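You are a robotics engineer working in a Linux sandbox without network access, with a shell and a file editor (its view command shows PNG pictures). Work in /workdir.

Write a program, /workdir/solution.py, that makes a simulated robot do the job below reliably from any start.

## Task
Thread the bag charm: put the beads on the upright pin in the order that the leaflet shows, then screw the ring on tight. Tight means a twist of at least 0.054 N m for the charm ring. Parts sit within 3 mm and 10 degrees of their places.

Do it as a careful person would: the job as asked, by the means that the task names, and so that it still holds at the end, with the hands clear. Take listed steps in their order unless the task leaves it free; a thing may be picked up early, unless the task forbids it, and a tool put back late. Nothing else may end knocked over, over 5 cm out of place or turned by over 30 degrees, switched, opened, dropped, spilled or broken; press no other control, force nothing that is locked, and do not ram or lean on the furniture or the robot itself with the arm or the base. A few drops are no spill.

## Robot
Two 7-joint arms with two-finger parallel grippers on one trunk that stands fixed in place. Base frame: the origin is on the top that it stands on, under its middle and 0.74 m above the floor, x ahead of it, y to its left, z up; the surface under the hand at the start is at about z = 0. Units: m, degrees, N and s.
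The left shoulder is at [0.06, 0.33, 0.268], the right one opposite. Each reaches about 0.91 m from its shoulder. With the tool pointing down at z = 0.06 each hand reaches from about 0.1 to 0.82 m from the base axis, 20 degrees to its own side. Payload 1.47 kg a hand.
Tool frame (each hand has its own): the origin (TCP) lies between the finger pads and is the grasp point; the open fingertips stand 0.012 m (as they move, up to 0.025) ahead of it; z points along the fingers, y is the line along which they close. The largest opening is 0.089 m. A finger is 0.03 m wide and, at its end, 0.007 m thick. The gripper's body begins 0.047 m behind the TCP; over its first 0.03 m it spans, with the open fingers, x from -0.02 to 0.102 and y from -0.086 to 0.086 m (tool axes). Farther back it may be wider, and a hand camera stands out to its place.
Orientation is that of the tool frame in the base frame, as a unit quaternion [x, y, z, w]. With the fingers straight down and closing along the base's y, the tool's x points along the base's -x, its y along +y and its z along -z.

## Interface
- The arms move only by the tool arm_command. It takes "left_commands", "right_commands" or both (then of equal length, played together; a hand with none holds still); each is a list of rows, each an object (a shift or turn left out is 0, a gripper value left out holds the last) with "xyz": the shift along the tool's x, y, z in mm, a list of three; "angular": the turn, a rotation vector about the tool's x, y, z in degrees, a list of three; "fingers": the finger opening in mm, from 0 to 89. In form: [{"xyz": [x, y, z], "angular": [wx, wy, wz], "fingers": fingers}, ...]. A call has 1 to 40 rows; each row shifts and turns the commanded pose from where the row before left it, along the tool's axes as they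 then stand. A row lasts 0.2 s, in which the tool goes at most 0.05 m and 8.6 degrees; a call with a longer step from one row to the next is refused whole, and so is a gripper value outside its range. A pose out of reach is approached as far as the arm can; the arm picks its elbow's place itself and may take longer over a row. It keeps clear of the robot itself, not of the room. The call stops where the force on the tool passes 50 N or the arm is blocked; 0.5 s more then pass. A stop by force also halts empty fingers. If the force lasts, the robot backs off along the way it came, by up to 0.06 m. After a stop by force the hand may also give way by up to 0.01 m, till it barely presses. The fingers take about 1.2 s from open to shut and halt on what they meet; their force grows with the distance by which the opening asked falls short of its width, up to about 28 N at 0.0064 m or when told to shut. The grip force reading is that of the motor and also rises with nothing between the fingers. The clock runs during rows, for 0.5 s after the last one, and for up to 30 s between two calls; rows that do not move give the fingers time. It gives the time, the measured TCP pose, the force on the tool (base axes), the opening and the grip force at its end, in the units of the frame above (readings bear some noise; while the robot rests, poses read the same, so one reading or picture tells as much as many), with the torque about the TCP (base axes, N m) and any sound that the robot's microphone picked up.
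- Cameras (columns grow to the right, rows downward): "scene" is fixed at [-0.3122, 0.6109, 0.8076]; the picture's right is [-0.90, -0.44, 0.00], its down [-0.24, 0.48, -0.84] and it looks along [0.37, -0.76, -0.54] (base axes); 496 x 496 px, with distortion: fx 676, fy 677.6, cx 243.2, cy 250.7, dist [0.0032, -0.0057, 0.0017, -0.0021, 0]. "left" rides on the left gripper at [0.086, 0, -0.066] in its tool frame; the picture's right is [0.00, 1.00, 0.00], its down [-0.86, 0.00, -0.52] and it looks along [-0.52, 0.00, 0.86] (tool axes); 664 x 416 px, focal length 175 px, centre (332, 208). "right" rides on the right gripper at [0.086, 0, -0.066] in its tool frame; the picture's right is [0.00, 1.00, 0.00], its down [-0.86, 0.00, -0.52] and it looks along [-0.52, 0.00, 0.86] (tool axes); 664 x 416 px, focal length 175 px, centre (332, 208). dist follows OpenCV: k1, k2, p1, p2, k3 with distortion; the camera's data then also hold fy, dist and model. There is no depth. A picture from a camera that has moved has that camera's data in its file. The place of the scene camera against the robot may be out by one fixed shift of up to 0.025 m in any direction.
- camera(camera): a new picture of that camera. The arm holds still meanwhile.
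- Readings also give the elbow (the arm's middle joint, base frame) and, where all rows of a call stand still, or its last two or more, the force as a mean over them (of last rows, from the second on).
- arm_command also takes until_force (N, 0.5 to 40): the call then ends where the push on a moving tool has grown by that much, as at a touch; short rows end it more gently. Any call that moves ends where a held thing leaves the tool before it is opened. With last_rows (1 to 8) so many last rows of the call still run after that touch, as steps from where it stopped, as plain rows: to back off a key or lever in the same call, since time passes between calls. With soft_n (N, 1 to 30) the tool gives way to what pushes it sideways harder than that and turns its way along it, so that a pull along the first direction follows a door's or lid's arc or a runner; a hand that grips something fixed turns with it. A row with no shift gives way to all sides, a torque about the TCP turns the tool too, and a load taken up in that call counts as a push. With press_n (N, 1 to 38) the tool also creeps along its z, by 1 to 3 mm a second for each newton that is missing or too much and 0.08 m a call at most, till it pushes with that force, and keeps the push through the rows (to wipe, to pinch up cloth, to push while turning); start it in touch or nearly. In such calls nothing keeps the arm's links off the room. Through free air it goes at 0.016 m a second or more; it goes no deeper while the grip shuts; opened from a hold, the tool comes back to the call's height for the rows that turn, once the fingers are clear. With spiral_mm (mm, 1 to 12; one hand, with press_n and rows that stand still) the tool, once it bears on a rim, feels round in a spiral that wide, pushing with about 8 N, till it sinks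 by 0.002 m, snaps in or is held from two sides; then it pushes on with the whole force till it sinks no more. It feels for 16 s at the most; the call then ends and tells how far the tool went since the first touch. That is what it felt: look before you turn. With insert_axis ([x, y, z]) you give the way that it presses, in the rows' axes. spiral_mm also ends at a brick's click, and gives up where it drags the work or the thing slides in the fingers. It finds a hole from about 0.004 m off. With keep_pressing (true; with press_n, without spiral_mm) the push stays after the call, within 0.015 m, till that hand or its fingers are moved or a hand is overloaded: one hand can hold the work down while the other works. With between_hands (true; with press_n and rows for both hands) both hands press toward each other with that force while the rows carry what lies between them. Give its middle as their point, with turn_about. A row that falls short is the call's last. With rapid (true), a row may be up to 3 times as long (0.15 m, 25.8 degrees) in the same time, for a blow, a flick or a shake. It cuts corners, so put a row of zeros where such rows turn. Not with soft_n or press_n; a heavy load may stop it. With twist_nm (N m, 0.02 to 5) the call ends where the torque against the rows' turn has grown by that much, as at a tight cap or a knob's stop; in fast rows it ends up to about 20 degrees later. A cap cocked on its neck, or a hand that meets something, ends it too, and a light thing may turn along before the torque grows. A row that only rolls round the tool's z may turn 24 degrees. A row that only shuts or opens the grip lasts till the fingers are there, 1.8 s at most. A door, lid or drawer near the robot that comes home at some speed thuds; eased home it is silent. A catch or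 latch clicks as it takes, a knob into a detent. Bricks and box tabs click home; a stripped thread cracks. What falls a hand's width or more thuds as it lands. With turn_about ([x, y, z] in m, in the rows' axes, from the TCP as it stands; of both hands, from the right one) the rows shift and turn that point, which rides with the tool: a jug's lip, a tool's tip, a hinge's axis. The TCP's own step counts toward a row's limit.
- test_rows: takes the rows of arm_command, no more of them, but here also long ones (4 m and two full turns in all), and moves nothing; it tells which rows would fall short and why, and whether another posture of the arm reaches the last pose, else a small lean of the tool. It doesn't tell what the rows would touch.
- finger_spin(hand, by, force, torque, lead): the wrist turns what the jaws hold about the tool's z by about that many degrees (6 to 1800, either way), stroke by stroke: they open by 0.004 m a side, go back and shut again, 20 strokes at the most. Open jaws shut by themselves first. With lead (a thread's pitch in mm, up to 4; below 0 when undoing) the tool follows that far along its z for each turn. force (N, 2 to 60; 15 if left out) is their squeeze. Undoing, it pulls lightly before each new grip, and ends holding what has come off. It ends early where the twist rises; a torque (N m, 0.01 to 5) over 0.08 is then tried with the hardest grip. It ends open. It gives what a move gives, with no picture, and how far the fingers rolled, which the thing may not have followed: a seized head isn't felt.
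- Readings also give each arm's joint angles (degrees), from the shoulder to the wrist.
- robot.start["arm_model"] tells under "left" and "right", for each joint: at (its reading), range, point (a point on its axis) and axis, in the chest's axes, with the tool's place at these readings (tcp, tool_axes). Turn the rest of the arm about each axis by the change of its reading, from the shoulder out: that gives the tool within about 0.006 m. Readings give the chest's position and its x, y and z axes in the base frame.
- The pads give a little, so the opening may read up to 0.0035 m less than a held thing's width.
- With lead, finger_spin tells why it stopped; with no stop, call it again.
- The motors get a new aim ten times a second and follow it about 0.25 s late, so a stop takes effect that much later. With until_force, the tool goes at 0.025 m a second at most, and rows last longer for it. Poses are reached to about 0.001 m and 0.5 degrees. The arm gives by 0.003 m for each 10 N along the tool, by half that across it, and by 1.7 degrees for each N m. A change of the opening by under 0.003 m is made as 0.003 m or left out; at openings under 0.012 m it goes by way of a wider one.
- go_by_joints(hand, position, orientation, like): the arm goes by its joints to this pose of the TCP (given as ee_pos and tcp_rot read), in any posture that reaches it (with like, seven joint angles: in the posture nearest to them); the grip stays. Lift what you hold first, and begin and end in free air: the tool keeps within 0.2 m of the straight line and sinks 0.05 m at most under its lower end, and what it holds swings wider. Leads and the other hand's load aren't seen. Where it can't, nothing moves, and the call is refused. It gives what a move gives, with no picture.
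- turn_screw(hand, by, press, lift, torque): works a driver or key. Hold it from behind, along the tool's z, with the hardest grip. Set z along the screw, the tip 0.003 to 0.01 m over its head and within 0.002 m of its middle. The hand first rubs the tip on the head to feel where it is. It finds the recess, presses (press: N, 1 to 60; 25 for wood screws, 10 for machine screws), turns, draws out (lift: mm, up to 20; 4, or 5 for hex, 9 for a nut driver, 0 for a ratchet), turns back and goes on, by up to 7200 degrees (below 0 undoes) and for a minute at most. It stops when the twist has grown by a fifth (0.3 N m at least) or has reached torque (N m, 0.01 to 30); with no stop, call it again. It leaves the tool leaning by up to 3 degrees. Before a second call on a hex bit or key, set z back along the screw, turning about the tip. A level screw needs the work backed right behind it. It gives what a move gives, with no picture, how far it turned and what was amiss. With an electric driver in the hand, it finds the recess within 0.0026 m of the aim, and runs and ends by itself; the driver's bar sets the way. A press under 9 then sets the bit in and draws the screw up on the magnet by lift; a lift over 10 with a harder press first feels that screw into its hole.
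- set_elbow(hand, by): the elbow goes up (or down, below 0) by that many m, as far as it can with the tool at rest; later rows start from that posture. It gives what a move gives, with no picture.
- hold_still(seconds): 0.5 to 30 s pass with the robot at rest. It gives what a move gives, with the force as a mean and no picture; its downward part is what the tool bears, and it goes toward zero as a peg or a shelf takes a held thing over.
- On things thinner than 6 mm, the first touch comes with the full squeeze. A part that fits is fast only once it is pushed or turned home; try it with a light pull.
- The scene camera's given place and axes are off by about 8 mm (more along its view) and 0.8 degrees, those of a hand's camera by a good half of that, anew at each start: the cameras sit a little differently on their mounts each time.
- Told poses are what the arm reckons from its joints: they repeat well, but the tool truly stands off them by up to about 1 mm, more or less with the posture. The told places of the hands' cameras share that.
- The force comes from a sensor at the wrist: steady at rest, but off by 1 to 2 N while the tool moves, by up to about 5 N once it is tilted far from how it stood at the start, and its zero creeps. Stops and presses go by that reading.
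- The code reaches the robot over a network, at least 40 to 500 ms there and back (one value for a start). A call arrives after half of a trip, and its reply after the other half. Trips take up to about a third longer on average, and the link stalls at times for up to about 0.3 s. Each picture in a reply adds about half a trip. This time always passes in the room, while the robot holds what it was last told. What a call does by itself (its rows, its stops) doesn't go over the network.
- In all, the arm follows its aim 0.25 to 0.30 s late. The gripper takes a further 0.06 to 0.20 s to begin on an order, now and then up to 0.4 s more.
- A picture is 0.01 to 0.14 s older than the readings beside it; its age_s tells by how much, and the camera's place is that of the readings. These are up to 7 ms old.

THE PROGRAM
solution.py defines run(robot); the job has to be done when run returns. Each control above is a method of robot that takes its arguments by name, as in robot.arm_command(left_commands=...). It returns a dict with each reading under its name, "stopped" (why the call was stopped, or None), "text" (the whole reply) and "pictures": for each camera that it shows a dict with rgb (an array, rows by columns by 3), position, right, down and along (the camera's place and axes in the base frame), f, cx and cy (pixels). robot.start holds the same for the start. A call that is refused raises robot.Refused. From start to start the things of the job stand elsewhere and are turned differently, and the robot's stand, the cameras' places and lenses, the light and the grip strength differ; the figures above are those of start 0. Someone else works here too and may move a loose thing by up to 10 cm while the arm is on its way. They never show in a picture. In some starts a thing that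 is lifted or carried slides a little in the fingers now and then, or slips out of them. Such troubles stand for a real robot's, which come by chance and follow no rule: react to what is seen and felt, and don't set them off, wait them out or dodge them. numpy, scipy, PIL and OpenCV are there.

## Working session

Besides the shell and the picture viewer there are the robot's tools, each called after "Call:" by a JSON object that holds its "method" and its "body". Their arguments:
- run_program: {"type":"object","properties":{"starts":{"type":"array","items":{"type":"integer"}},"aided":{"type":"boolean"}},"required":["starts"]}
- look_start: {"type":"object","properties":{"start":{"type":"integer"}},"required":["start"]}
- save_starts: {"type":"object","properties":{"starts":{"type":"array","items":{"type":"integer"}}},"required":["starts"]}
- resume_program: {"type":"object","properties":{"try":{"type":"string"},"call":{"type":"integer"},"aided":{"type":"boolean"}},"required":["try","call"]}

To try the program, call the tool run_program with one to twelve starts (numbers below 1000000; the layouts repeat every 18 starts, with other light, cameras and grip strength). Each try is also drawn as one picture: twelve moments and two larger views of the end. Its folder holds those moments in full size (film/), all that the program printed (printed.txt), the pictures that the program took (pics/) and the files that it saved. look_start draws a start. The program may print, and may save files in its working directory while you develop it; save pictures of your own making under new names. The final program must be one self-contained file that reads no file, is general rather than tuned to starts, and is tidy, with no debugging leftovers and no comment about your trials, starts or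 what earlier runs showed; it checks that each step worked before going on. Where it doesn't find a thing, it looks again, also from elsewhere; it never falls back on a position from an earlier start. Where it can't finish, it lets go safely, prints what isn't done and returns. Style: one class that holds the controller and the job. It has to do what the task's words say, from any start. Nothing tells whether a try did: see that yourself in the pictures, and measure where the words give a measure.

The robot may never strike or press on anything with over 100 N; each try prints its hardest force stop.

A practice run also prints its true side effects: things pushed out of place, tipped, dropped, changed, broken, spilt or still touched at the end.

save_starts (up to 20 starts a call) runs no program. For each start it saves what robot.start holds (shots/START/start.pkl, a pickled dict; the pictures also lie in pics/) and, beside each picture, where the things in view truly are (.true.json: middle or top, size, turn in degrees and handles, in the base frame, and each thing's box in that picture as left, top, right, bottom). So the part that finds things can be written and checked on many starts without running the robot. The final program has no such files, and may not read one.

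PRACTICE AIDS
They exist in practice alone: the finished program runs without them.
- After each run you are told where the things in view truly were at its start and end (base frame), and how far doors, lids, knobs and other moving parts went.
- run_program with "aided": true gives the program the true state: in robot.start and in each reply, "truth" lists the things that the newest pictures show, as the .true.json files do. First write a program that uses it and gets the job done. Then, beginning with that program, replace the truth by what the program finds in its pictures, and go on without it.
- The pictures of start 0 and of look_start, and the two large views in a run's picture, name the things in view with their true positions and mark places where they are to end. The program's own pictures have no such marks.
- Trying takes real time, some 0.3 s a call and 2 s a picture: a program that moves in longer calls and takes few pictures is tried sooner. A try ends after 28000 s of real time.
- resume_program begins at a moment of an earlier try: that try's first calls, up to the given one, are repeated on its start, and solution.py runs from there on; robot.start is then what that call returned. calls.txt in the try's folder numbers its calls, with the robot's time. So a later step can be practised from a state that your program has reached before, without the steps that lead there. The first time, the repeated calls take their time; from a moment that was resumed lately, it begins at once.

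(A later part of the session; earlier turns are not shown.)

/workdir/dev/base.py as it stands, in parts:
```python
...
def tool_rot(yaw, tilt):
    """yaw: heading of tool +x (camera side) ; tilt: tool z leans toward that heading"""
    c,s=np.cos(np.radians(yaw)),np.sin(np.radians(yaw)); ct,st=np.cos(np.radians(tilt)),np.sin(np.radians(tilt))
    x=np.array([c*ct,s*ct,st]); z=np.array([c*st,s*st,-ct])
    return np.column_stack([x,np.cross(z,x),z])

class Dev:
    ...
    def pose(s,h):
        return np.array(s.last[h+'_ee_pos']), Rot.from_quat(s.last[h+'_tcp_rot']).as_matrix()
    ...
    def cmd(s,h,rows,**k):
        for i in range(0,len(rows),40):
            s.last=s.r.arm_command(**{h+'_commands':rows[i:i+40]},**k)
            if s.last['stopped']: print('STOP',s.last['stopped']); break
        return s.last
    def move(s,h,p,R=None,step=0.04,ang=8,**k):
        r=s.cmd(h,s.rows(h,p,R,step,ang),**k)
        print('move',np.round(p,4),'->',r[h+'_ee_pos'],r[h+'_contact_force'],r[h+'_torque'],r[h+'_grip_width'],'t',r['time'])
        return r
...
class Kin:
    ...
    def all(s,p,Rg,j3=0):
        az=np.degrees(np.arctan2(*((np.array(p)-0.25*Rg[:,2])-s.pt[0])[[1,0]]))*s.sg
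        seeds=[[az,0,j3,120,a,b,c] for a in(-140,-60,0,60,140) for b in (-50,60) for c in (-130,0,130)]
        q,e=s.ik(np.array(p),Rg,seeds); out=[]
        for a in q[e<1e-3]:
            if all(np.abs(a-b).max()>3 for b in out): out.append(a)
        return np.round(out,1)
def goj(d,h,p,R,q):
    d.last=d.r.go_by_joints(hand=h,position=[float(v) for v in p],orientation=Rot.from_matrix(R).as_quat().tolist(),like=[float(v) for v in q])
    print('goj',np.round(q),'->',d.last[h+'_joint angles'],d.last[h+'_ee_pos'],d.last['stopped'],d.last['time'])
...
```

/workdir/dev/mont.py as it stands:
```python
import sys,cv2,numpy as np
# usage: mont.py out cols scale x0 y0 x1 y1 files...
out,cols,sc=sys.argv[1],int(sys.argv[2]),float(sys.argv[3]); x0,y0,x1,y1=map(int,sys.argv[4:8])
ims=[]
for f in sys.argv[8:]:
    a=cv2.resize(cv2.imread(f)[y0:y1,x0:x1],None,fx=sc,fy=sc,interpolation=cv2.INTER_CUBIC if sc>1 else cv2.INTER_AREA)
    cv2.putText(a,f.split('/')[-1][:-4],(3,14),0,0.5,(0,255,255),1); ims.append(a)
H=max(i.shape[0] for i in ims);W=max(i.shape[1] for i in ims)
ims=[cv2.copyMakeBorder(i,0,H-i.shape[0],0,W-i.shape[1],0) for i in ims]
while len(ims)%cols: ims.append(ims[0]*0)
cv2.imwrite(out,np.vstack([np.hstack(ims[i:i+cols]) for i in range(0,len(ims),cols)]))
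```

```bash
cd /workdir/runs/004_start1; grep -v -E "^(right_|chest|left_|left joints|time)" printed.txt | cut -c1-200; ls pics/*left.png | tr '\n' ' '; cd pics;  python3 ../../../dev/mont.py /workdir/pics/a.png 7 2.6 292 170 372 290 $(ls *left.png | tail -n +2)
```

```text
move [0.37 0.45 0.42] -> [0.3705, 0.4494, 0.4201] [0.2, 0.3, -0.4] [-0.05, 0.03, -0.01] 0.0888 t 1.1
goj [ 10.  -4.   0.  94.   0.  91. -35.] -> [3.4, -4.4, 6.5, 93.4, 0.5, 91.1, -35.2] [0.4996, 0.25, 0.4] None 5.6
grip 30 0.0295 0.0 [0.2, 0.1, -0.2]
move [0.447 0.186 0.2  ] -> [0.4485, 0.1858, 0.2002] [0.0, 0.0, 0.0] [0.0, 0.01, 0.0] 0.0295 t 10.1
move [0.447 0.186 0.06 ] -> [0.4471, 0.1858, 0.0591] [0.2, 0.0, -0.1] [-0.01, 0.03, -0.01] 0.0295 t 12.4
  still [0.4472, 0.1858, 0.0593]
move [0.447 0.186 0.06 ] -> [0.4461, 0.1854, 0.0608] [0.0, -0.1, -0.1] [0.0, -0.01, 0.0] 0.0295 t 14.6
  still [0.4463, 0.1855, 0.0608]
move [0.447 0.186 0.032] -> [0.4471, 0.1864, 0.0316] [0.3, -0.1, 0.2] [0.0, 0.03, 0.0] 0.0295 t 17.2
  still [0.4468, 0.1866, 0.0318]
move [0.447 0.186 0.032] -> [0.4474, 0.1857, 0.0318] [0.1, -0.1, 0.1] [0.0, 0.01, 0.01] 0.0295 t 19.3
  still [0.4475, 0.1857, 0.0319]
grip 0 0.0132 24.8 [-3.0, -3.2, 1.3]
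   T gold flat bead [0.445, 0.184, 0.01] 63.0 0 [0.006, 0.014]
   T gold flat bead [0.65, 0.382, 0.01] 47.0 0 [0.006, 0.014]
move [0.447 0.186 0.2  ] -> [0.4477, 0.188, 0.2005] [0.0, 0.0, 0.1] [-0.01, 0.0, -0.01] 0.0132 t 24.6
move [0.504 0.33  0.2  ] -> [0.5054, 0.3301, 0.1996] [0.0, -0.1, 0.0] [0.02, 0.0, 0.0] 0.0132 t 26.2
move [0.504 0.33  0.172] -> [0.5041, 0.3295, 0.1722] [0.1, 0.0, -0.4] [-0.01, 0.01, 0.0] 0.0132 t 27.1
  still [0.5039, 0.3293, 0.1721]
move [0.504 0.33  0.172] -> [0.5034, 0.3305, 0.1718] [0.2, 0.1, -0.1] [-0.02, 0.03, 0.0] 0.0132 t 29.3
  still [0.5034, 0.3304, 0.1718]
   T gold flat bead [0.503, 0.33, 0.15] 63.0 1 [0.146, 0.154]
   T gold flat bead [0.65, 0.382, 0.01] 47.0 0 [0.006, 0.014]
   T charm pin [0.504, 0.33, 0.073] 45.0 0 [0.006, 0.14]
move [0.504 0.33  0.14 ] -> [0.5035, 0.33, 0.1397] [0.2, 0.0, 0.1] [0.0, 0.03, 0.0] 0.0132 t 38.1
   T gold flat bead [0.503, 0.33, 0.118] 63.0 1 [0.114, 0.122]
   T gold flat bead [0.65, 0.382, 0.01] 47.0 0 [0.006, 0.014]
   T charm pin [0.504, 0.33, 0.073] 45.0 0 [0.006, 0.14]
STOP stopped in row 14 (left hand): the force on the tool changed by as much as was asked; the commanded pose now lies on the row's line, as far along as the tool got
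move [0.504 0.33  0.085] -> [0.5038, 0.3305, 0.0933] [0.1, -0.2, 0.9] [-0.01, 0.0, -0.01] 0.0132 t 42.0
   T gold flat bead [0.504, 0.331, 0.072] 63.0 1 [0.068, 0.076]
   T gold flat bead [0.65, 0.382, 0.01] 47.0 0 [0.006, 0.014]
   T charm pin [0.504, 0.33, 0.073] 45.0 0 [0.006, 0.14]
grip 30 0.0295 0.0 [0.1, 0.0, 0.2]
move [0.504 0.33  0.2  ] -> [0.5044, 0.3293, 0.2008] [0.2, 0.1, -0.1] [-0.04, 0.03, -0.02] 0.0295 t 45.3
   T gold flat bead [0.504, 0.33, 0.037] 71.0 0 [0.033, 0.041]
   T gold flat bead [0.65, 0.382, 0.01] 47.0 0 [0.006, 0.014]
   T charm pin [0.504, 0.33, 0.073] 45.0 0 [0.006, 0.14]
move [0.486 0.218 0.2  ] -> [0.486, 0.2173, 0.1986] [0.4, 0.2, -0.1] [-0.03, 0.04, 0.01] 0.0295 t 47.0
move [0.486 0.218 0.06 ] -> [0.4869, 0.2183, 0.0603] [0.4, -0.1, 0.3] [0.0, 0.05, 0.0] 0.0295 t 48.5
  still [0.486, 0.2182, 0.0597]
move [0.486 0.218 0.06 ] -> [0.486, 0.2182, 0.0597] [0.2, 0.0, 0.0] [0.0, 0.03, 0.0] 0.0295 t 50.7
  still [0.4861, 0.2181, 0.0597]
move [0.486 0.218 0.032] -> [0.4857, 0.2183, 0.0327] [0.1, -0.2, -0.4] [0.01, 0.02, 0.0] 0.0295 t 53.3
  still [0.4857, 0.2186, 0.0326]
move [0.486 0.218 0.032] -> [0.4861, 0.2177, 0.0325] [0.1, -0.1, -0.2] [0.01, 0.01, 0.0] 0.0295 t 55.5
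  still [0.4861, 0.2178, 0.0325]
grip 0 0.0164 25.0 [-2.0, -1.5, -0.2]
   T purple round bead [0.485, 0.218, 0.014] 44.0 5 [0.006, 0.022]
move [0.486 0.218 0.2  ] -> [0.4857, 0.2186, 0.2005] [0.2, -0.1, -0.3] [0.0, 0.03, 0.0] 0.0148 t 65.2
move [0.505 0.33  0.2  ] -> [0.506, 0.3306, 0.199] [0.4, 0.0, -0.3] [0.0, 0.04, 0.01] 0.0148 t 66.5
move [0.505 0.33  0.172] -> [0.5046, 0.3297, 0.1729] [0.0, 0.1, 0.0] [-0.01, 0.0, 0.0] 0.0148 t 67.5
  still [0.5045, 0.3293, 0.1727]
move [0.505 0.33  0.172] -> [0.5049, 0.3307, 0.1714] [0.2, -0.1, 0.0] [0.01, 0.03, 0.01] 0.0148 t 69.7
  still [0.5049, 0.3305, 0.1715]
   T purple round bead [0.503, 0.333, 0.154] 65.0 5 [0.146, 0.162]
   T charm pin [0.504, 0.33, 0.073] 45.0 0 [0.006, 0.14]
STOP stopped in row 11 (left hand): the force on the tool changed by as much as was asked; the commanded pose now lies on the row's line, as far along as the tool got
move [0.505 0.33  0.14 ] -> [0.5058, 0.3304, 0.1645] [0.1, -0.2, 0.5] [0.02, 0.02, 0.0] 0.0148 t 74.1
   T purple round bead [0.504, 0.332, 0.147] 65.0 5 [0.139, 0.155]
   T charm pin [0.504, 0.33, 0.073] 45.0 0 [0.006, 0.14]
the left tool went since the first touch: [0.0015, -0.0033, -0.0617]
   T purple round bead [0.505, 0.329, 0.085] 65.0 4 [0.077, 0.093]
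   T charm pin [0.505, 0.329, 0.073] 45.0 1 [0.006, 0.14]
STOP stopped in row 5 (left hand): the force on the tool changed by as much as was asked; the commanded pose now lies on the row's line, as far along as the tool got
move [0.504 0.33  0.085] -> [0.5052, 0.3281, 0.0931] [0.6, 0.2, 0.9] [0.01, 0.01, 0.0] 0.0148 t 89.8
   T purple round bead [0.503, 0.33, 0.076] 65.0 4 [0.068, 0.083]
   T charm pin [0.503, 0.33, 0.073] 45.0 1 [0.006, 0.14]
grip 30 0.03 0.1 [0.2, 0.0, 0.3]
move [0.504 0.33  0.2  ] -> [0.5041, 0.3309, 0.2003] [0.1, 0.1, 0.1] [-0.02, 0.03, 0.0] 0.03 t 93.0
   T purple round bead [0.504, 0.33, 0.048] 56.0 0 [0.041, 0.055]
   T charm pin [0.504, 0.33, 0.073] 45.0 0 [0.006, 0.14]
move [0.633 0.342 0.2  ] -> [0.6336, 0.3415, 0.1999] [0.5, -0.2, 0.2] [0.01, 0.06, 0.0] 0.03 t 95.0
move [0.633 0.342 0.06 ] -> [0.6313, 0.3417, 0.0599] [0.1, -0.1, 0.0] [0.0, 0.03, 0.01] 0.03 t 96.7
  still [0.6322, 0.3419, 0.0598]
move [0.633 0.342 0.06 ] -> [0.6322, 0.3418, 0.0598] [0.1, 0.1, 0.1] [-0.02, 0.02, 0.0] 0.03 t 98.8
  still [0.6322, 0.3419, 0.0598]
move [0.633 0.342 0.032] -> [0.6343, 0.3424, 0.0321] [-0.1, 0.4, 0.1] [-0.04, -0.01, -0.01] 0.03 t 101.4
  still [0.6338, 0.3419, 0.0318]
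move [0.633 0.342 0.032] -> [0.6328, 0.3417, 0.0319] [0.3, 0.1, -0.1] [-0.02, 0.04, 0.01] 0.03 t 103.8
  still [0.6328, 0.3418, 0.032]
grip 0 0.0155 25.1 [0.2, 0.1, -0.1]
   T teal round bead [0.633, 0.342, 0.013] 52.0 0 [0.006, 0.02]
move [0.633 0.342 0.2  ] -> [0.6331, 0.3425, 0.2009] [0.1, 0.1, 0.0] [-0.03, 0.01, 0.0] 0.0155 t 109.2
move [0.506 0.33  0.2  ] -> [0.5065, 0.3303, 0.1993] [0.3, 0.0, -0.2] [-0.01, 0.04, 0.02] 0.0155 t 111.6
move [0.506 0.33  0.172] -> [0.5047, 0.3298, 0.1725] [0.0, 0.1, -0.1] [-0.01, 0.01, 0.0] 0.0155 t 113.3
  still [0.5047, 0.3299, 0.1724]
move [0.506 0.33  0.172] -> [0.5064, 0.3296, 0.1724] [0.1, 0.0, -0.2] [0.0, 0.03, -0.01] 0.0155 t 115.5
  still [0.5063, 0.3297, 0.1725]
   T teal round bead [0.506, 0.329, 0.153] 52.0 0 [0.146, 0.161]
   T charm pin [0.504, 0.33, 0.073] 45.0 0 [0.006, 0.14]
STOP stopped in row 10 (left hand): the force on the tool changed by as much as was asked; the commanded pose now lies on the row's line, as far along as the tool got
move [0.506 0.33  0.14 ] -> [0.507, 0.3295, 0.1657] [0.0, -0.1, 0.5] [0.0, 0.02, 0.02] 0.0155 t 119.9
   T teal round bead [0.507, 0.329, 0.147] 52.0 0 [0.14, 0.154]
   T charm pin [0.504, 0.33, 0.073] 45.0 0 [0.006, 0.14]
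the left tool went since the first touch: [-0.0015, 0.0014, 0.0]
   T teal round bead [0.505, 0.331, 0.147] 51.0 0 [0.14, 0.154]
   T charm pin [0.504, 0.331, 0.073] 45.0 1 [0.006, 0.14]
STOP stopped in row 2 (left hand): the force on the tool changed by as much as was asked; the commanded pose now lies on the row's line, as far along as the tool got
move [0.504 0.33  0.085] -> [0.5045, 0.3321, 0.1658] [0.3, 0.0, 0.0] [0.0, 0.04, 0.0] 0.0155 t 139.2
   T teal round bead [0.505, 0.332, 0.147] 51.0 0 [0.14, 0.154]
   T charm pin [0.504, 0.33, 0.073] 45.0 0 [0.006, 0.14]
grip 30 0.0304 0.1 [0.2, -0.1, -0.2]
move [0.504 0.33  0.2  ] -> [0.5033, 0.3299, 0.2003] [0.2, 0.3, 0.1] [-0.04, 0.05, 0.01] 0.0304 t 141.8
   T teal round bead [0.505, 0.329, 0.062] 9.0 0 [0.055, 0.069]
   T charm pin [0.504, 0.33, 0.073] 45.0 0 [0.006, 0.14]
pics/000_left.png pics/011_left.png pics/017_left.png pics/019_left.png pics/028_left.png pics/031_left.png pics/033_left.png pics/037_left.png pics/044_left.png pics/050_left.png pics/053_left.png pics/061_left.png pics/064_left.png pics/067_left.png pics/069_left.png pics/073_left.png pics/080_left.png pics/086_left.png pics/088_left.png pics/096_left.png pics/099_left.png pics/102_left.png pics/104_left.png pics/107_left.png 
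```

View /workdir/pics/a.png

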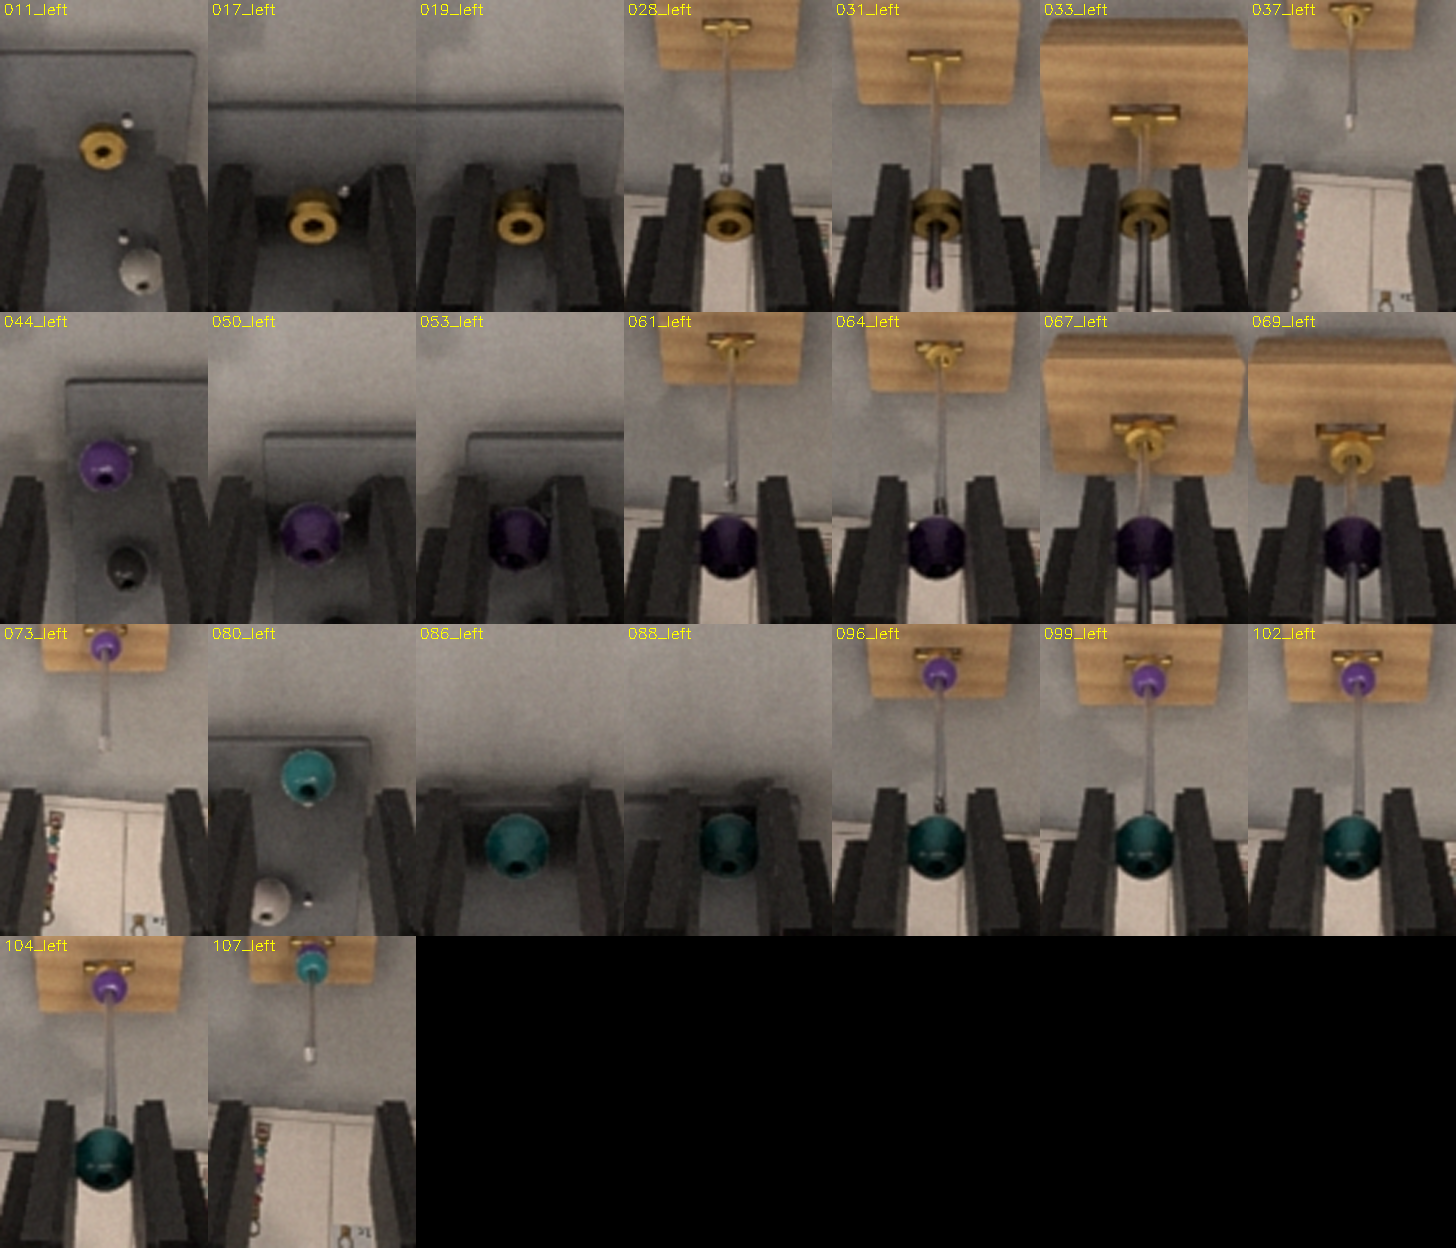

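```bash
cd /workdir; cat > dev/e3.py <<'E'
def run(robot):
    np.set_printoptions(suppress=True,linewidth=200)
    d=Dev(robot); h='left'; k=Kin(robot.start,h)
    R=tool_rot(0,0); d.move(h,[0.37,0.45,0.42])
    p=[0.5,0.2,0.4]; goj(d,h,p,R,k.all(p,R)[0])
    c=np.array(p)
    def st(v,n=1,pad=0,**kw):
        nonlocal c
        v=np.array(v,float); c=c+v/1000
        r=d.cmd(h,[{'xyz':(R.T@v/n).tolist()}]*n+[{}]*pad,**kw)
        P,Q=d.pose(h)
        print(v,n,pad,'pos',np.round(P*1000,1),'err',np.round((P-c)*1000,1),np.round(Rot.from_matrix(Q@R.T).as_rotvec(degrees=True),2),r[h+'_joint angles'],r['time'])
    st([0,0,-220],6)
    for i in range(3): st([0,0,0])
    for i in range(12): st([0.2,0,0],1,2)
    for i in range(12): st([0,0.2,0],1,2)
    for i in range(8): st([0,0,-0.2],1,2)
    for i in range(4):
        st([0,0,5],1,2); st([0,0,-5],1,2)
    for i in range(4):
        st([0,0,10],5,2); st([0,0,-10],20,2)
    for i in range(10): st([0,0,-1],1,2)
    for i in range(10): st([0,0,-1],1,0,until_force=2)
E
cat dev/base.py dev/e3.py > solution.py
```

```text
(no output)
```

Call:
{"method": "run_program", "body": {"starts": [1]}}

```text
start 1: the program ran to its end; ended at 116 s after 74 calls; force stops 0; side effects: none; picture: runs/005_start1/film.png
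truly, at the start (base frame, m): gold flat bead middle [0.447, 0.186, 0.01], turned 63.0 degrees; teal round bead middle [0.633, 0.342, 0.013], turned 51.0 degrees; white round bead middle [0.398, 0.214, 0.013], turned 59.0 degrees; pink square bead middle [0.587, 0.468, 0.013], turned 44.0 degrees; purple round bead middle [0.486, 0.218, 0.013], turned 45.0 degrees; white round bead middle [0.603, 0.394, 0.013], turned 45.0 degrees; red round bead middle [0.398, 0.274, 0.013], turned 49.0 degrees; gold flat bead middle [0.65, 0.382, 0.01], turned 47.0 degrees; charm ring middle [0.56, 0.412, 0.022], turned 43.0 degrees; bag charm leaflet middle [0.334, 0.491, 0.133], turned 40.0 degrees; charm pin middle [0.504, 0.33, 0.073], turned 45.0 degrees; nail buffer block middle [0.338, -0.083, 0.045], turned 45.0 degrees; black round bead middle [0.448, 0.245, 0.013], turned 45.0 degrees; pink polish bottle middle [0.288, -0.132, 0.035], turned 45.0 degrees; yellow square bead middle [0.624, 0.422, 0.013], turned 45.0 degrees
truly, at the end (base frame, m): gold flat bead middle [0.447, 0.186, 0.01], turned 63.0 degrees; teal round bead middle [0.633, 0.342, 0.013], turned 51.0 degrees; white round bead middle [0.398, 0.214, 0.013], turned 59.0 degrees; pink square bead middle [0.587, 0.468, 0.013], turned 44.0 degrees; purple round bead middle [0.486, 0.218, 0.013], turned 45.0 degrees; white round bead middle [0.603, 0.394, 0.013], turned 45.0 degrees; red round bead middle [0.398, 0.274, 0.013], turned 49.0 degrees; gold flat bead middle [0.65, 0.382, 0.01], turned 47.0 degrees; charm ring middle [0.56, 0.412, 0.022], turned 43.0 degrees; black round bead middle [0.448, 0.245, 0.013], turned 45.0 degrees; charm pin middle [0.504, 0.33, 0.073], turned 45.0 degrees; yellow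 square bead middle [0.624, 0.422, 0.013], turned 45.0 degrees; bag charm leaflet middle [0.334, 0.491, 0.133], turned 40.0 degrees; nail buffer block middle [0.338, -0.083, 0.045], turned 45.0 degrees; pink polish bottle middle [0.288, -0.132, 0.035], turned 45.0 degrees; powder compact middle [0.801, 0.5, 0.009], turned 45.0 degrees
[10.3, 1.5, 5.8, 123.8, -0.2, 54.8, 16.2] 92.8
[ 0.  0. -1.] 1 2 pos [502.  202.7 177.5] err [-0.4  0.3  0.1] [0. 0. 0.] [10.3, 1.5, 5.8, 123.9, -0.2, 54.6, 16.2] 94.1
[ 0.  0. -1.] 1 2 pos [502.3 202.6 176.3] err [-0.1  0.2 -0.1] [0. 0. 0.] [10.3, 1.6, 5.8, 124.0, -0.2, 54.5, 16.2] 95.5
[ 0.  0. -1.] 1 2 pos [502.3 202.8 175.3] err [-0.1  0.4 -0.1] [0. 0. 0.] [10.3, 1.7, 5.8, 124.1, -0.2, 54.3, 16.2] 96.8
[ 0.  0. -1.] 1 2 pos [502.3 202.7 174.3] err [-0.1  0.3 -0.1] [0. 0. 0.] [10.3, 1.8, 5.8, 124.1, -0.2, 54.1, 16.2] 98.2
[ 0.  0. -1.] 1 2 pos [502.3 202.7 173.3] err [-0.1  0.3 -0.1] [0. 0. 0.] [10.3, 1.8, 5.8, 124.2, -0.2, 54.0, 16.3] 99.5
[ 0.  0. -1.] 1 2 pos [502.3 202.7 172.2] err [-0.1  0.3 -0.2] [0. 0. 0.] [10.3, 1.9, 5.8, 124.3, -0.2, 53.8, 16.3] 100.9
[ 0.  0. -1.] 1 2 pos [502.4 202.8 171.3] err [ 0.   0.4 -0.1] [0. 0. 0.] [10.3, 2.0, 5.8, 124.4, -0.3, 53.6, 16.3] 102.2
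[ 0.  0. -1.] 1 2 pos [502.1 202.9 170.2] err [-0.3  0.5 -0.2] [0. 0. 0.] [10.3, 2.1, 5.8, 124.5, -0.3, 53.5, 16.3] 103.6
[ 0.  0. -1.] 1 2 pos [502.3 202.8 169. ] err [-0.1  0.4 -0.4] [0. 0. 0.] [10.3, 2.2, 5.8, 124.6, -0.3, 53.3, 16.3] 105.0
[ 0.  0. -1.] 1 2 pos [502.3 202.8 168. ] err [-0.1  0.4 -0.4] [0. 0. 0.] [10.3, 2.3, 5.8, 124.7, -0.3, 53.1, 16.3] 106.4
[ 0.  0. -1.] 1 0 pos [502.3 202.5 167.1] err [-0.1  0.1 -0.3] [0. 0. 0.] [10.3, 2.3, 5.8, 124.8, -0.3, 52.9, 16.3] 107.3
[ 0.  0. -1.] 1 0 pos [502.2 202.7 166.1] err [-0.2  0.3 -0.3] [0. 0. 0.] [10.3, 2.4, 5.8, 124.9, -0.3, 52.8, 16.3] 108.3
[ 0.  0. -1.] 1 0 pos [502.3 202.8 165. ] err [-0.1  0.4 -0.4] [0. 0. 0.] [10.3, 2.5, 5.8, 124.9, -0.3, 52.6, 16.3] 109.2
[ 0.  0. -1.] 1 0 pos [502.2 202.6 163.8] err [-0.2  0.2 -0.6] [0. 0. 0.] [10.3, 2.6, 5.8, 125.0, -0.3, 52.4, 16.3] 110.2
[ 0.  0. -1.] 1 0 pos [502.4 201.9 162.7] err [ 0.  -0.5 -0.7] [0. 0. 0.] [10.3, 2.8, 5.9, 125.0, -0.4, 52.3, 16.4] 111.2
[ 0.  0. -1.] 1 0 pos [502.  202.8 161.5] err [-0.4  0.4 -0.9] [0.   0.11 0.  ] [10.3, 2.8, 5.8, 125.2, -0.4, 52.1, 16.3] 112.1
[ 0.  0. -1.] 1 0 pos [502.1 202.9 160.9] err [-0.3  0.5 -0.5] [0. 0. 0.] [10.3, 2.9, 5.8, 125.2, -0.4, 52.0, 16.3] 113.1
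[ 0.  0. -1.] 1 0 pos [502.6 202.5 159.9] err [ 0.2  0.1 -0.5] [0.   0.   0.11] [10.3, 3.0, 5.8, 125.2, -0.4, 51.8, 16.4] 114.0
[ 0.  0. -1.] 1 0 pos [502.4 202.2 159.4] err [ 0.  -0.2  0. ] [0. 0. 0.] [10.3, 3.1, 5.9, 125.3, -0.4, 51.7, 16.4] 115.0
[ 0.  0. -1.] 1 0 pos [502.2 202.1 158.2] err [-0.2 -0.3 -0.2] [0.   0.11 0.  ] [10.3, 3.2, 5.9, 125.4, -0.4, 51.6, 16.5] 115.9
```

```bash
cd /workdir/runs/005_start1; cat printed.txt
```

```text
move [0.37 0.45 0.42] -> [0.3699, 0.4492, 0.4201] [0.2, 0.2, -0.3] [-0.03, 0.04, 0.0] 0.0888 t 1.1
goj [16. -2.  0. 91.  0. 91. 16.] -> [10.7, -2.1, 5.6, 91.0, 0.2, 91.1, 16.2] [0.4999, 0.2, 0.3995] None 4.5
[   0.    0. -220.] 6 0 pos [500.3 199.9 180.1] err [ 0.3 -0.1  0.1] [0.   0.11 0.  ] [10.5, 1.1, 5.9, 123.9, -0.1, 55.1, 16.6] 6.5
[0. 0. 0.] 1 0 pos [499.9 200.  179.6] err [-0.1  0.  -0.4] [0. 0. 0.] [10.5, 1.1, 5.9, 124.0, -0.1, 54.9, 16.6] 7.4
[0. 0. 0.] 1 0 pos [499.9 200.  179.6] err [-0.1  0.  -0.4] [0. 0. 0.] [10.5, 1.1, 5.9, 124.0, -0.1, 54.9, 16.6] 8.4
[0. 0. 0.] 1 0 pos [500.  200.  179.6] err [ 0.   0.  -0.4] [0. 0. 0.] [10.5, 1.1, 5.9, 124.0, -0.1, 54.9, 16.6] 9.4
[0.2 0.  0. ] 1 2 pos [499.9 200.  179.6] err [-0.3  0.  -0.4] [0. 0. 0.] [10.5, 1.1, 5.9, 124.0, -0.1, 54.9, 16.6] 10.7
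[0.2 0.  0. ] 1 2 pos [499.9 200.  179.6] err [-0.5  0.  -0.4] [0. 0. 0.] [10.5, 1.1, 5.9, 124.0, -0.1, 54.9, 16.6] 12.1
[0.2 0.  0. ] 1 2 pos [499.9 200.  179.6] err [-0.7  0.  -0.4] [0. 0. 0.] [10.5, 1.1, 5.9, 124.0, -0.1, 54.9, 16.6] 13.4
[0.2 0.  0. ] 1 2 pos [501.  199.7 179.7] err [ 0.2 -0.3 -0.3] [0. 0. 0.] [10.5, 1.3, 5.9, 123.7, -0.2, 55.0, 16.6] 14.7
[0.2 0.  0. ] 1 2 pos [501.  199.8 179.7] err [ 0.  -0.2 -0.3] [0. 0. 0.] [10.5, 1.3, 5.9, 123.7, -0.2, 55.0, 16.6] 16.1
[0.2 0.  0. ] 1 2 pos [501.  199.8 179.7] err [-0.2 -0.2 -0.3] [0. 0. 0.] [10.5, 1.3, 5.9, 123.7, -0.2, 55.0, 16.6] 17.4
[0.2 0.  0. ] 1 2 pos [501.  199.8 179.7] err [-0.4 -0.2 -0.3] [0. 0. 0.] [10.5, 1.3, 5.9, 123.7, -0.2, 55.0, 16.6] 18.8
[0.2 0.  0. ] 1 2 pos [501.  199.8 179.7] err [-0.6 -0.2 -0.3] [0. 0. 0.] [10.5, 1.3, 5.9, 123.7, -0.2, 55.0, 16.6] 20.1
[0.2 0.  0. ] 1 2 pos [502.2 200.2 179.6] err [ 0.4  0.2 -0.4] [0. 0. 0.] [10.5, 1.5, 5.9, 123.6, -0.2, 55.0, 16.5] 21.4
[0.2 0.  0. ] 1 2 pos [502.2 200.2 179.7] err [ 0.2  0.2 -0.3] [0. 0. 0.] [10.5, 1.5, 5.9, 123.6, -0.2, 55.0, 16.5] 22.8
[0.2 0.  0. ] 1 2 pos [502.2 200.2 179.6] err [ 0.   0.2 -0.4] [0. 0. 0.] [10.5, 1.5, 5.9, 123.6, -0.2, 55.0, 16.5] 24.2
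[0.2 0.  0. ] 1 2 pos [502.2 200.2 179.7] err [-0.2  0.2 -0.3] [0. 0. 0.] [10.5, 1.5, 5.9, 123.6, -0.2, 55.0, 16.5] 25.5
[0.  0.2 0. ] 1 2 pos [502.2 200.2 179.7] err [-0.2 -0.  -0.3] [0. 0. 0.] [10.5, 1.5, 5.9, 123.6, -0.2, 55.0, 16.5] 26.9
[0.  0.2 0. ] 1 2 pos [502.2 200.2 179.7] err [-0.2 -0.2 -0.3] [0. 0. 0.] [10.5, 1.5, 5.9, 123.6, -0.2, 55.0, 16.5] 28.2
[0.  0.2 0. ] 1 2 pos [502.2 200.2 179.6] err [-0.2 -0.4 -0.4] [0. 0. 0.] [10.5, 1.5, 5.9, 123.6, -0.2, 55.0, 16.5] 29.6
[0.  0.2 0. ] 1 2 pos [502.2 200.2 179.6] err [-0.2 -0.6 -0.4] [0. 0. 0.] [10.5, 1.5, 5.9, 123.6, -0.2, 55.0, 16.5] 31.0
[0.  0.2 0. ] 1 2 pos [502.5 201.6 179.5] err [ 0.1  0.6 -0.5] [0. 0. 0.] [10.4, 1.5, 5.8, 123.6, -0.2, 55.0, 16.3] 32.3
[0.  0.2 0. ] 1 2 pos [502.4 201.6 179.5] err [ 0.   0.4 -0.5] [0. 0. 0.] [10.4, 1.5, 5.8, 123.6, -0.2, 55.0, 16.3] 33.7
[0.  0.2 0. ] 1 2 pos [502.4 201.6 179.5] err [ 0.   0.2 -0.5] [0. 0. 0.] [10.4, 1.5, 5.8, 123.6, -0.2, 55.0, 16.3] 35.1
[0.  0.2 0. ] 1 2 pos [502.4 201.6 179.5] err [ 0.  -0.  -0.5] [0. 0. 0.] [10.4, 1.5, 5.8, 123.6, -0.2, 55.0, 16.3] 36.5
[0.  0.2 0. ] 1 2 pos [502.4 201.6 179.5] err [ 0.  -0.2 -0.5] [0. 0. 0.] [10.4, 1.5, 5.8, 123.6, -0.2, 55.0, 16.3] 37.8
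[0.  0.2 0. ] 1 2 pos [502.4 201.6 179.5] err [ 0.  -0.4 -0.5] [0. 0. 0.] [10.4, 1.5, 5.8, 123.6, -0.2, 55.0, 16.3] 39.2
[0.  0.2 0. ] 1 2 pos [502.  202.5 179.4] err [-0.4  0.3 -0.6] [0. 0. 0.] [10.4, 1.4, 5.8, 123.7, -0.2, 55.0, 16.2] 40.5
[0.  0.2 0. ] 1 2 pos [502.  202.5 179.4] err [-0.4  0.1 -0.6] [0. 0. 0.] [10.4, 1.4, 5.8, 123.7, -0.2, 55.0, 16.2] 41.9
[ 0.   0.  -0.2] 1 2 pos [502.  202.5 179.4] err [-0.4  0.1 -0.4] [0. 0. 0.] [10.4, 1.4, 5.8, 123.7, -0.2, 55.0, 16.2] 43.2
[ 0.   0.  -0.2] 1 2 pos [502.  202.5 179.4] err [-0.4  0.1 -0.2] [0. 0. 0.] [10.4, 1.4, 5.8, 123.7, -0.2, 55.0, 16.2] 44.6
[ 0.   0.  -0.2] 1 2 pos [502.  202.5 179.4] err [-0.4  0.1  0. ] [0. 0. 0.] [10.4, 1.4, 5.8, 123.7, -0.2, 55.0, 16.2] 45.9
[ 0.   0.  -0.2] 1 2 pos [502.  202.5 179.4] err [-0.4  0.1  0.2] [0. 0. 0.] [10.4, 1.4, 5.8, 123.7, -0.2, 55.0, 16.2] 47.3
[ 0.   0.  -0.2] 1 2 pos [502.3 202.5 178.4] err [-0.1  0.1 -0.6] [0. 0. 0.] [10.4, 1.4, 5.8, 123.8, -0.2, 54.8, 16.2] 48.6
[ 0.   0.  -0.2] 1 2 pos [502.3 202.5 178.4] err [-0.1  0.1 -0.4] [0. 0. 0.] [10.4, 1.4, 5.8, 123.8, -0.2, 54.8, 16.2] 50.0
[ 0.   0.  -0.2] 1 2 pos [502.3 202.5 178.4] err [-0.1  0.1 -0.2] [0. 0. 0.] [10.4, 1.4, 5.8, 123.8, -0.2, 54.8, 16.2] 51.4
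[ 0.   0.  -0.2] 1 2 pos [502.3 202.5 178.4] err [-0.1  0.1  0. ] [0. 0. 0.] [10.4, 1.4, 5.8, 123.8, -0.2, 54.8, 16.2] 52.8
[0. 0. 5.] 1 2 pos [502.6 202.3 183.2] err [ 0.2 -0.1 -0.2] [0. 0. 0.] [10.3, 1.2, 5.8, 123.3, -0.1, 55.6, 16.2] 54.1
[ 0.  0. -5.] 1 2 pos [502.7 202.5 178.4] err [0.3 0.1 0. ] [0.   0.11 0.  ] [10.4, 1.6, 5.8, 123.7, -0.2, 54.8, 16.2] 55.5
[0. 0. 5.] 1 2 pos [502.8 202.4 183.3] err [ 0.4 -0.  -0.1] [0. 0. 0.] [10.3, 1.2, 5.8, 123.3, -0.1, 55.6, 16.2] 56.8
[ 0.  0. -5.] 1 2 pos [502.7 202.5 177.9] err [ 0.3  0.1 -0.5] [0.   0.11 0.  ] [10.3, 1.6, 5.8, 123.7, -0.2, 54.8, 16.2] 58.2
[0. 0. 5.] 1 2 pos [502.7 202.6 183.5] err [0.3 0.2 0.1] [0. 0. 0.] [10.3, 1.2, 5.8, 123.3, -0.1, 55.6, 16.2] 59.5
[ 0.  0. -5.] 1 2 pos [502.7 202.5 178.4] err [0.3 0.1 0. ] [0. 0. 0.] [10.3, 1.5, 5.8, 123.7, -0.2, 54.8, 16.2] 60.9
[0. 0. 5.] 1 2 pos [502.3 202.7 183.4] err [-0.1  0.3  0. ] [0. 0. 0.] [10.3, 1.1, 5.8, 123.3, -0.1, 55.6, 16.2] 62.2
[ 0.  0. -5.] 1 2 pos [502.4 202.5 178.2] err [ 0.   0.1 -0.2] [0. 0. 0.] [10.3, 1.5, 5.8, 123.7, -0.2, 54.8, 16.2] 63.6
[ 0.  0. 10.] 5 2 pos [502.5 202.5 188.2] err [ 0.1  0.1 -0.2] [0. 0. 0.] [10.3, 0.8, 5.8, 122.8, -0.1, 56.4, 16.2] 65.8
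[  0.   0. -10.] 20 2 pos [502.1 202.8 178.8] err [-0.3  0.4  0.4] [0. 0. 0.] [10.3, 1.4, 5.8, 123.8, -0.2, 54.8, 16.2] 71.0
[ 0.  0. 10.] 5 2 pos [502.5 202.1 188.2] err [ 0.1 -0.3 -0.2] [0. 0. 0.] [10.3, 0.8, 5.8, 122.8, -0.1, 56.4, 16.2] 73.1
[  0.   0. -10.] 20 2 pos [502.2 202.4 178.6] err [-0.2 -0.   0.2] [0. 0. 0.] [10.3, 1.5, 5.8, 123.8, -0.2, 54.8, 16.3] 78.2
[ 0.  0. 10.] 5 2 pos [502.3 202.7 188.2] err [-0.1  0.3 -0.2] [0. 0. 0.] [10.3, 0.8, 5.8, 122.9, -0.1, 56.4, 16.1] 80.4
[  0.   0. -10.] 20 2 pos [502.2 202.4 178.6] err [-0.2 -0.   0.2] [0. 0. 0.] [10.3, 1.5, 5.8, 123.7, -0.2, 54.8, 16.2] 85.5
[ 0.  0. 10.] 5 2 pos [502.4 202.2 187.9] err [ 0.  -0.2 -0.5] [0. 0. 0.] [10.3, 0.8, 5.8, 122.8, -0.1, 56.4, 16.2] 87.7
[  0.   0. -10.] 20 2 pos [502.3 202.7 178.2] err [-0.1  0.3 -0.2] [0. 0. 0.] [10.3, 1.5, 5.8, 123.8, -0.2, 54.8, 16.2] 92.8
[ 0.  0. -1.] 1 2 pos [502.  202.7 177.5] err [-0.4  0.3  0.1] [0. 0. 0.] [10.3, 1.5, 5.8, 123.9, -0.2, 54.6, 16.2] 94.1
[ 0.  0. -1.] 1 2 pos [502.3 202.6 176.3] err [-0.1  0.2 -0.1] [0. 0. 0.] [10.3, 1.6, 5.8, 124.0, -0.2, 54.5, 16.2] 95.5
[ 0.  0. -1.] 1 2 pos [502.3 202.8 175.3] err [-0.1  0.4 -0.1] [0. 0. 0.] [10.3, 1.7, 5.8, 124.1, -0.2, 54.3, 16.2] 96.8
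[ 0.  0. -1.] 1 2 pos [502.3 202.7 174.3] err [-0.1  0.3 -0.1] [0. 0. 0.] [10.3, 1.8, 5.8, 124.1, -0.2, 54.1, 16.2] 98.2
[ 0.  0. -1.] 1 2 pos [502.3 202.7 173.3] err [-0.1  0.3 -0.1] [0. 0. 0.] [10.3, 1.8, 5.8, 124.2, -0.2, 54.0, 16.3] 99.5
[ 0.  0. -1.] 1 2 pos [502.3 202.7 172.2] err [-0.1  0.3 -0.2] [0. 0. 0.] [10.3, 1.9, 5.8, 124.3, -0.2, 53.8, 16.3] 100.9
[ 0.  0. -1.] 1 2 pos [502.4 202.8 171.3] err [ 0.   0.4 -0.1] [0. 0. 0.] [10.3, 2.0, 5.8, 124.4, -0.3, 53.6, 16.3] 102.2
[ 0.  0. -1.] 1 2 pos [502.1 202.9 170.2] err [-0.3  0.5 -0.2] [0. 0. 0.] [10.3, 2.1, 5.8, 124.5, -0.3, 53.5, 16.3] 103.6
[ 0.  0. -1.] 1 2 pos [502.3 202.8 169. ] err [-0.1  0.4 -0.4] [0. 0. 0.] [10.3, 2.2, 5.8, 124.6, -0.3, 53.3, 16.3] 105.0
[ 0.  0. -1.] 1 2 pos [502.3 202.8 168. ] err [-0.1  0.4 -0.4] [0. 0. 0.] [10.3, 2.3, 5.8, 124.7, -0.3, 53.1, 16.3] 106.4
[ 0.  0. -1.] 1 0 pos [502.3 202.5 167.1] err [-0.1  0.1 -0.3] [0. 0. 0.] [10.3, 2.3, 5.8, 124.8, -0.3, 52.9, 16.3] 107.3
[ 0.  0. -1.] 1 0 pos [502.2 202.7 166.1] err [-0.2  0.3 -0.3] [0. 0. 0.] [10.3, 2.4, 5.8, 124.9, -0.3, 52.8, 16.3] 108.3
[ 0.  0. -1.] 1 0 pos [502.3 202.8 165. ] err [-0.1  0.4 -0.4] [0. 0. 0.] [10.3, 2.5, 5.8, 124.9, -0.3, 52.6, 16.3] 109.2
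[ 0.  0. -1.] 1 0 pos [502.2 202.6 163.8] err [-0.2  0.2 -0.6] [0. 0. 0.] [10.3, 2.6, 5.8, 125.0, -0.3, 52.4, 16.3] 110.2
[ 0.  0. -1.] 1 0 pos [502.4 201.9 162.7] err [ 0.  -0.5 -0.7] [0. 0. 0.] [10.3, 2.8, 5.9, 125.0, -0.4, 52.3, 16.4] 111.2
[ 0.  0. -1.] 1 0 pos [502.  202.8 161.5] err [-0.4  0.4 -0.9] [0.   0.11 0.  ] [10.3, 2.8, 5.8, 125.2, -0.4, 52.1, 16.3] 112.1
[ 0.  0. -1.] 1 0 pos [502.1 202.9 160.9] err [-0.3  0.5 -0.5] [0. 0. 0.] [10.3, 2.9, 5.8, 125.2, -0.4, 52.0, 16.3] 113.1
[ 0.  0. -1.] 1 0 pos [502.6 202.5 159.9] err [ 0.2  0.1 -0.5] [0.   0.   0.11] [10.3, 3.0, 5.8, 125.2, -0.4, 51.8, 16.4] 114.0
[ 0.  0. -1.] 1 0 pos [502.4 202.2 159.4] err [ 0.  -0.2  0. ] [0. 0. 0.] [10.3, 3.1, 5.9, 125.3, -0.4, 51.7, 16.4] 115.0
[ 0.  0. -1.] 1 0 pos [502.2 202.1 158.2] err [-0.2 -0.3 -0.2] [0.   0.11 0.  ] [10.3, 3.2, 5.9, 125.4, -0.4, 51.6, 16.5] 115.9
```

```bash
cd /workdir; cat > /tmp/t.py <<'E'
exec(open('dev/base.py').read())
np.set_printoptions(suppress=True,linewidth=250)
st=pickle.load(open('shots/5/start.pkl','rb'))
k=Kin(st,'right')
for nm,b in [('teal',[0.096,-0.406,0.013]),('pin',[0.175,-0.288,0.15]),('red',[0.2,-0.169,0.013])]:
  for t in (0,40):
    for y in range(0,360,30 if t else 120):
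        R=tool_rot(y,t); p=np.array(b)-R@[0,0,0.02]
        print(nm,t,y,[list(map(int,q)) for q in k.all(p,R)], [list(map(int,q)) for q in k.all(p,R,30)] if t==0 else '')
E
python3 /tmp/t.py
```

```text
teal 0 0 [] [[-117, -27, 30, 178, -151, -28, 64]]
teal 0 120 [] [[-117, -27, 30, 178, -151, -28, -56]]
teal 0 240 [] []
teal 40 0 [[-159, 23, 0, 162, -157, -34, -3]] 
teal 40 30 [[-130, 25, 0, 154, -160, -40, 0], [-120, -19, 0, 180, 22, 57, -168]] 
teal 40 60 [[-105, 27, 0, 148, -166, -44, 1], [-99, -12, 0, 173, 15, 57, -172]] 
teal 40 90 [[-83, 29, 0, 143, -173, -47, 1]] 
teal 40 120 [] 
teal 40 150 [[-42, -9, 0, 170, -9, 58, 175], [-39, 28, 0, 144, 171, -46, -1]] 
teal 40 180 [[-23, -14, 0, 175, -17, 57, 171], [-16, 26, 0, 149, 164, -43, -1]] 
teal 40 210 [[9, 24, 0, 157, 159, -38, 0]] 
teal 40 240 [[40, 22, 0, 165, 157, -32, 4]] 
teal 40 270 [[79, 22, 0, 171, 164, -27, 5]] 
teal 40 300 [] 
teal 40 330 [[164, 22, 0, 169, -161, -28, -5]] 
pin 0 0 [[20, -89, 0, 176, 0, 92, 20]] [[-38, -48, 30, 161, -155, -65, 151], [-25, -101, 30, 173, 30, 106, -22]]
pin 0 120 [[20, -89, 0, 176, 0, 92, -99]] [[-38, -48, 30, 161, -155, -65, 31], [-25, -101, 30, 173, 30, 106, -142]]
pin 0 240 [[20, -89, 0, 176, 0, 92, 140]] [[-38, -48, 30, 161, -155, -65, -88], [-25, -101, 30, 173, 30, 106, 97]]
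pin 40 0 [[148, -38, 0, 180, 159, -74, -19]] 
pin 40 30 [[-141, -114, 0, 181, 11, 152, -163]] 
pin 40 60 [[-81, -26, 0, 173, -154, -68, 21]] 
pin 40 90 [[-52, -11, 0, 161, -154, -66, 19], [-50, -63, 0, 174, 24, 100, -142]] 
pin 40 120 [[-30, -1, 0, 150, -160, -68, 15], [-28, -44, 0, 166, 19, 93, -153]] 
pin 40 150 [[-10, 5, 0, 142, -167, -71, 10], [-9, -32, 0, 159, 13, 91, -163]] 
pin 40 180 [[7, 8, 0, 138, -174, -73, 4], [8, -27, 0, 155, 5, 91, -173]] 
pin 40 210 [] 
pin 40 240 [[43, -30, 0, 157, -10, 91, 167], [44, 6, 0, 140, 169, -71, -8]] 
pin 40 270 [[61, -39, 0, 163, -17, 92, 157], [63, 1, 0, 147, 162, -69, -14]] 
pin 40 300 [[82, -55, 0, 171, -23, 96, 146], [84, -7, 0, 157, 156, -66, -18]] 
pin 40 330 [[110, -82, 0, 180, -26, 113, 136], [110, -20, 0, 169, 153, -66, -21]] 
red 0 0 [[49, -26, 0, 180, 0, 25, 49]] [[30, -27, 30, 179, 29, 28, 31], [21, 4, 30, 150, 174, -25, -124]]
red 0 120 [[49, -26, 0, 180, 0, 25, -71]] [[30, -27, 30, 179, 29, 28, -88], [20, 4, 30, 150, 174, -25, 115]]
red 0 240 [[49, -26, 0, 180, 0, 25, 169]] [[30, -27, 30, 179, 29, 28, 151], [20, 4, 30, 150, 174, -25, -4]]
red 40 0 [[122, 21, 0, 170, 108, -35, 16]] 
red 40 30 [] 
red 40 60 [] 
red 40 90 [[-30, 20, 0, 177, -98, -34, -27]] 
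red 40 120 [[-8, 25, 0, 153, -129, -40, 1], [14, -9, 0, 172, 57, 47, -156]] 
red 40 150 [[9, 32, 0, 135, -147, -50, 10], [19, 0, 0, 159, 37, 54, -161]] 
red 40 180 [[25, 37, 0, 122, -161, -57, 9], [29, 7, 0, 150, 21, 60, -167]] 
red 40 210 [[39, 41, 0, 115, -172, -62, 4], [41, 11, 0, 144, 8, 64, -174]] 
red 40 240 [] 
red 40 270 [[65, 8, 0, 148, -17, 61, 169], [68, 39, 0, 120, 164, -59, -8]] 
red 40 300 [[75, 2, 0, 156, -32, 56, 163], [84, 34, 0, 131, 151, -52, -10]] 
red 40 330 [[82, -6, 0, 168, -51, 49, 158], [101, 27, 0, 147, 135, -43, -5]] 
```

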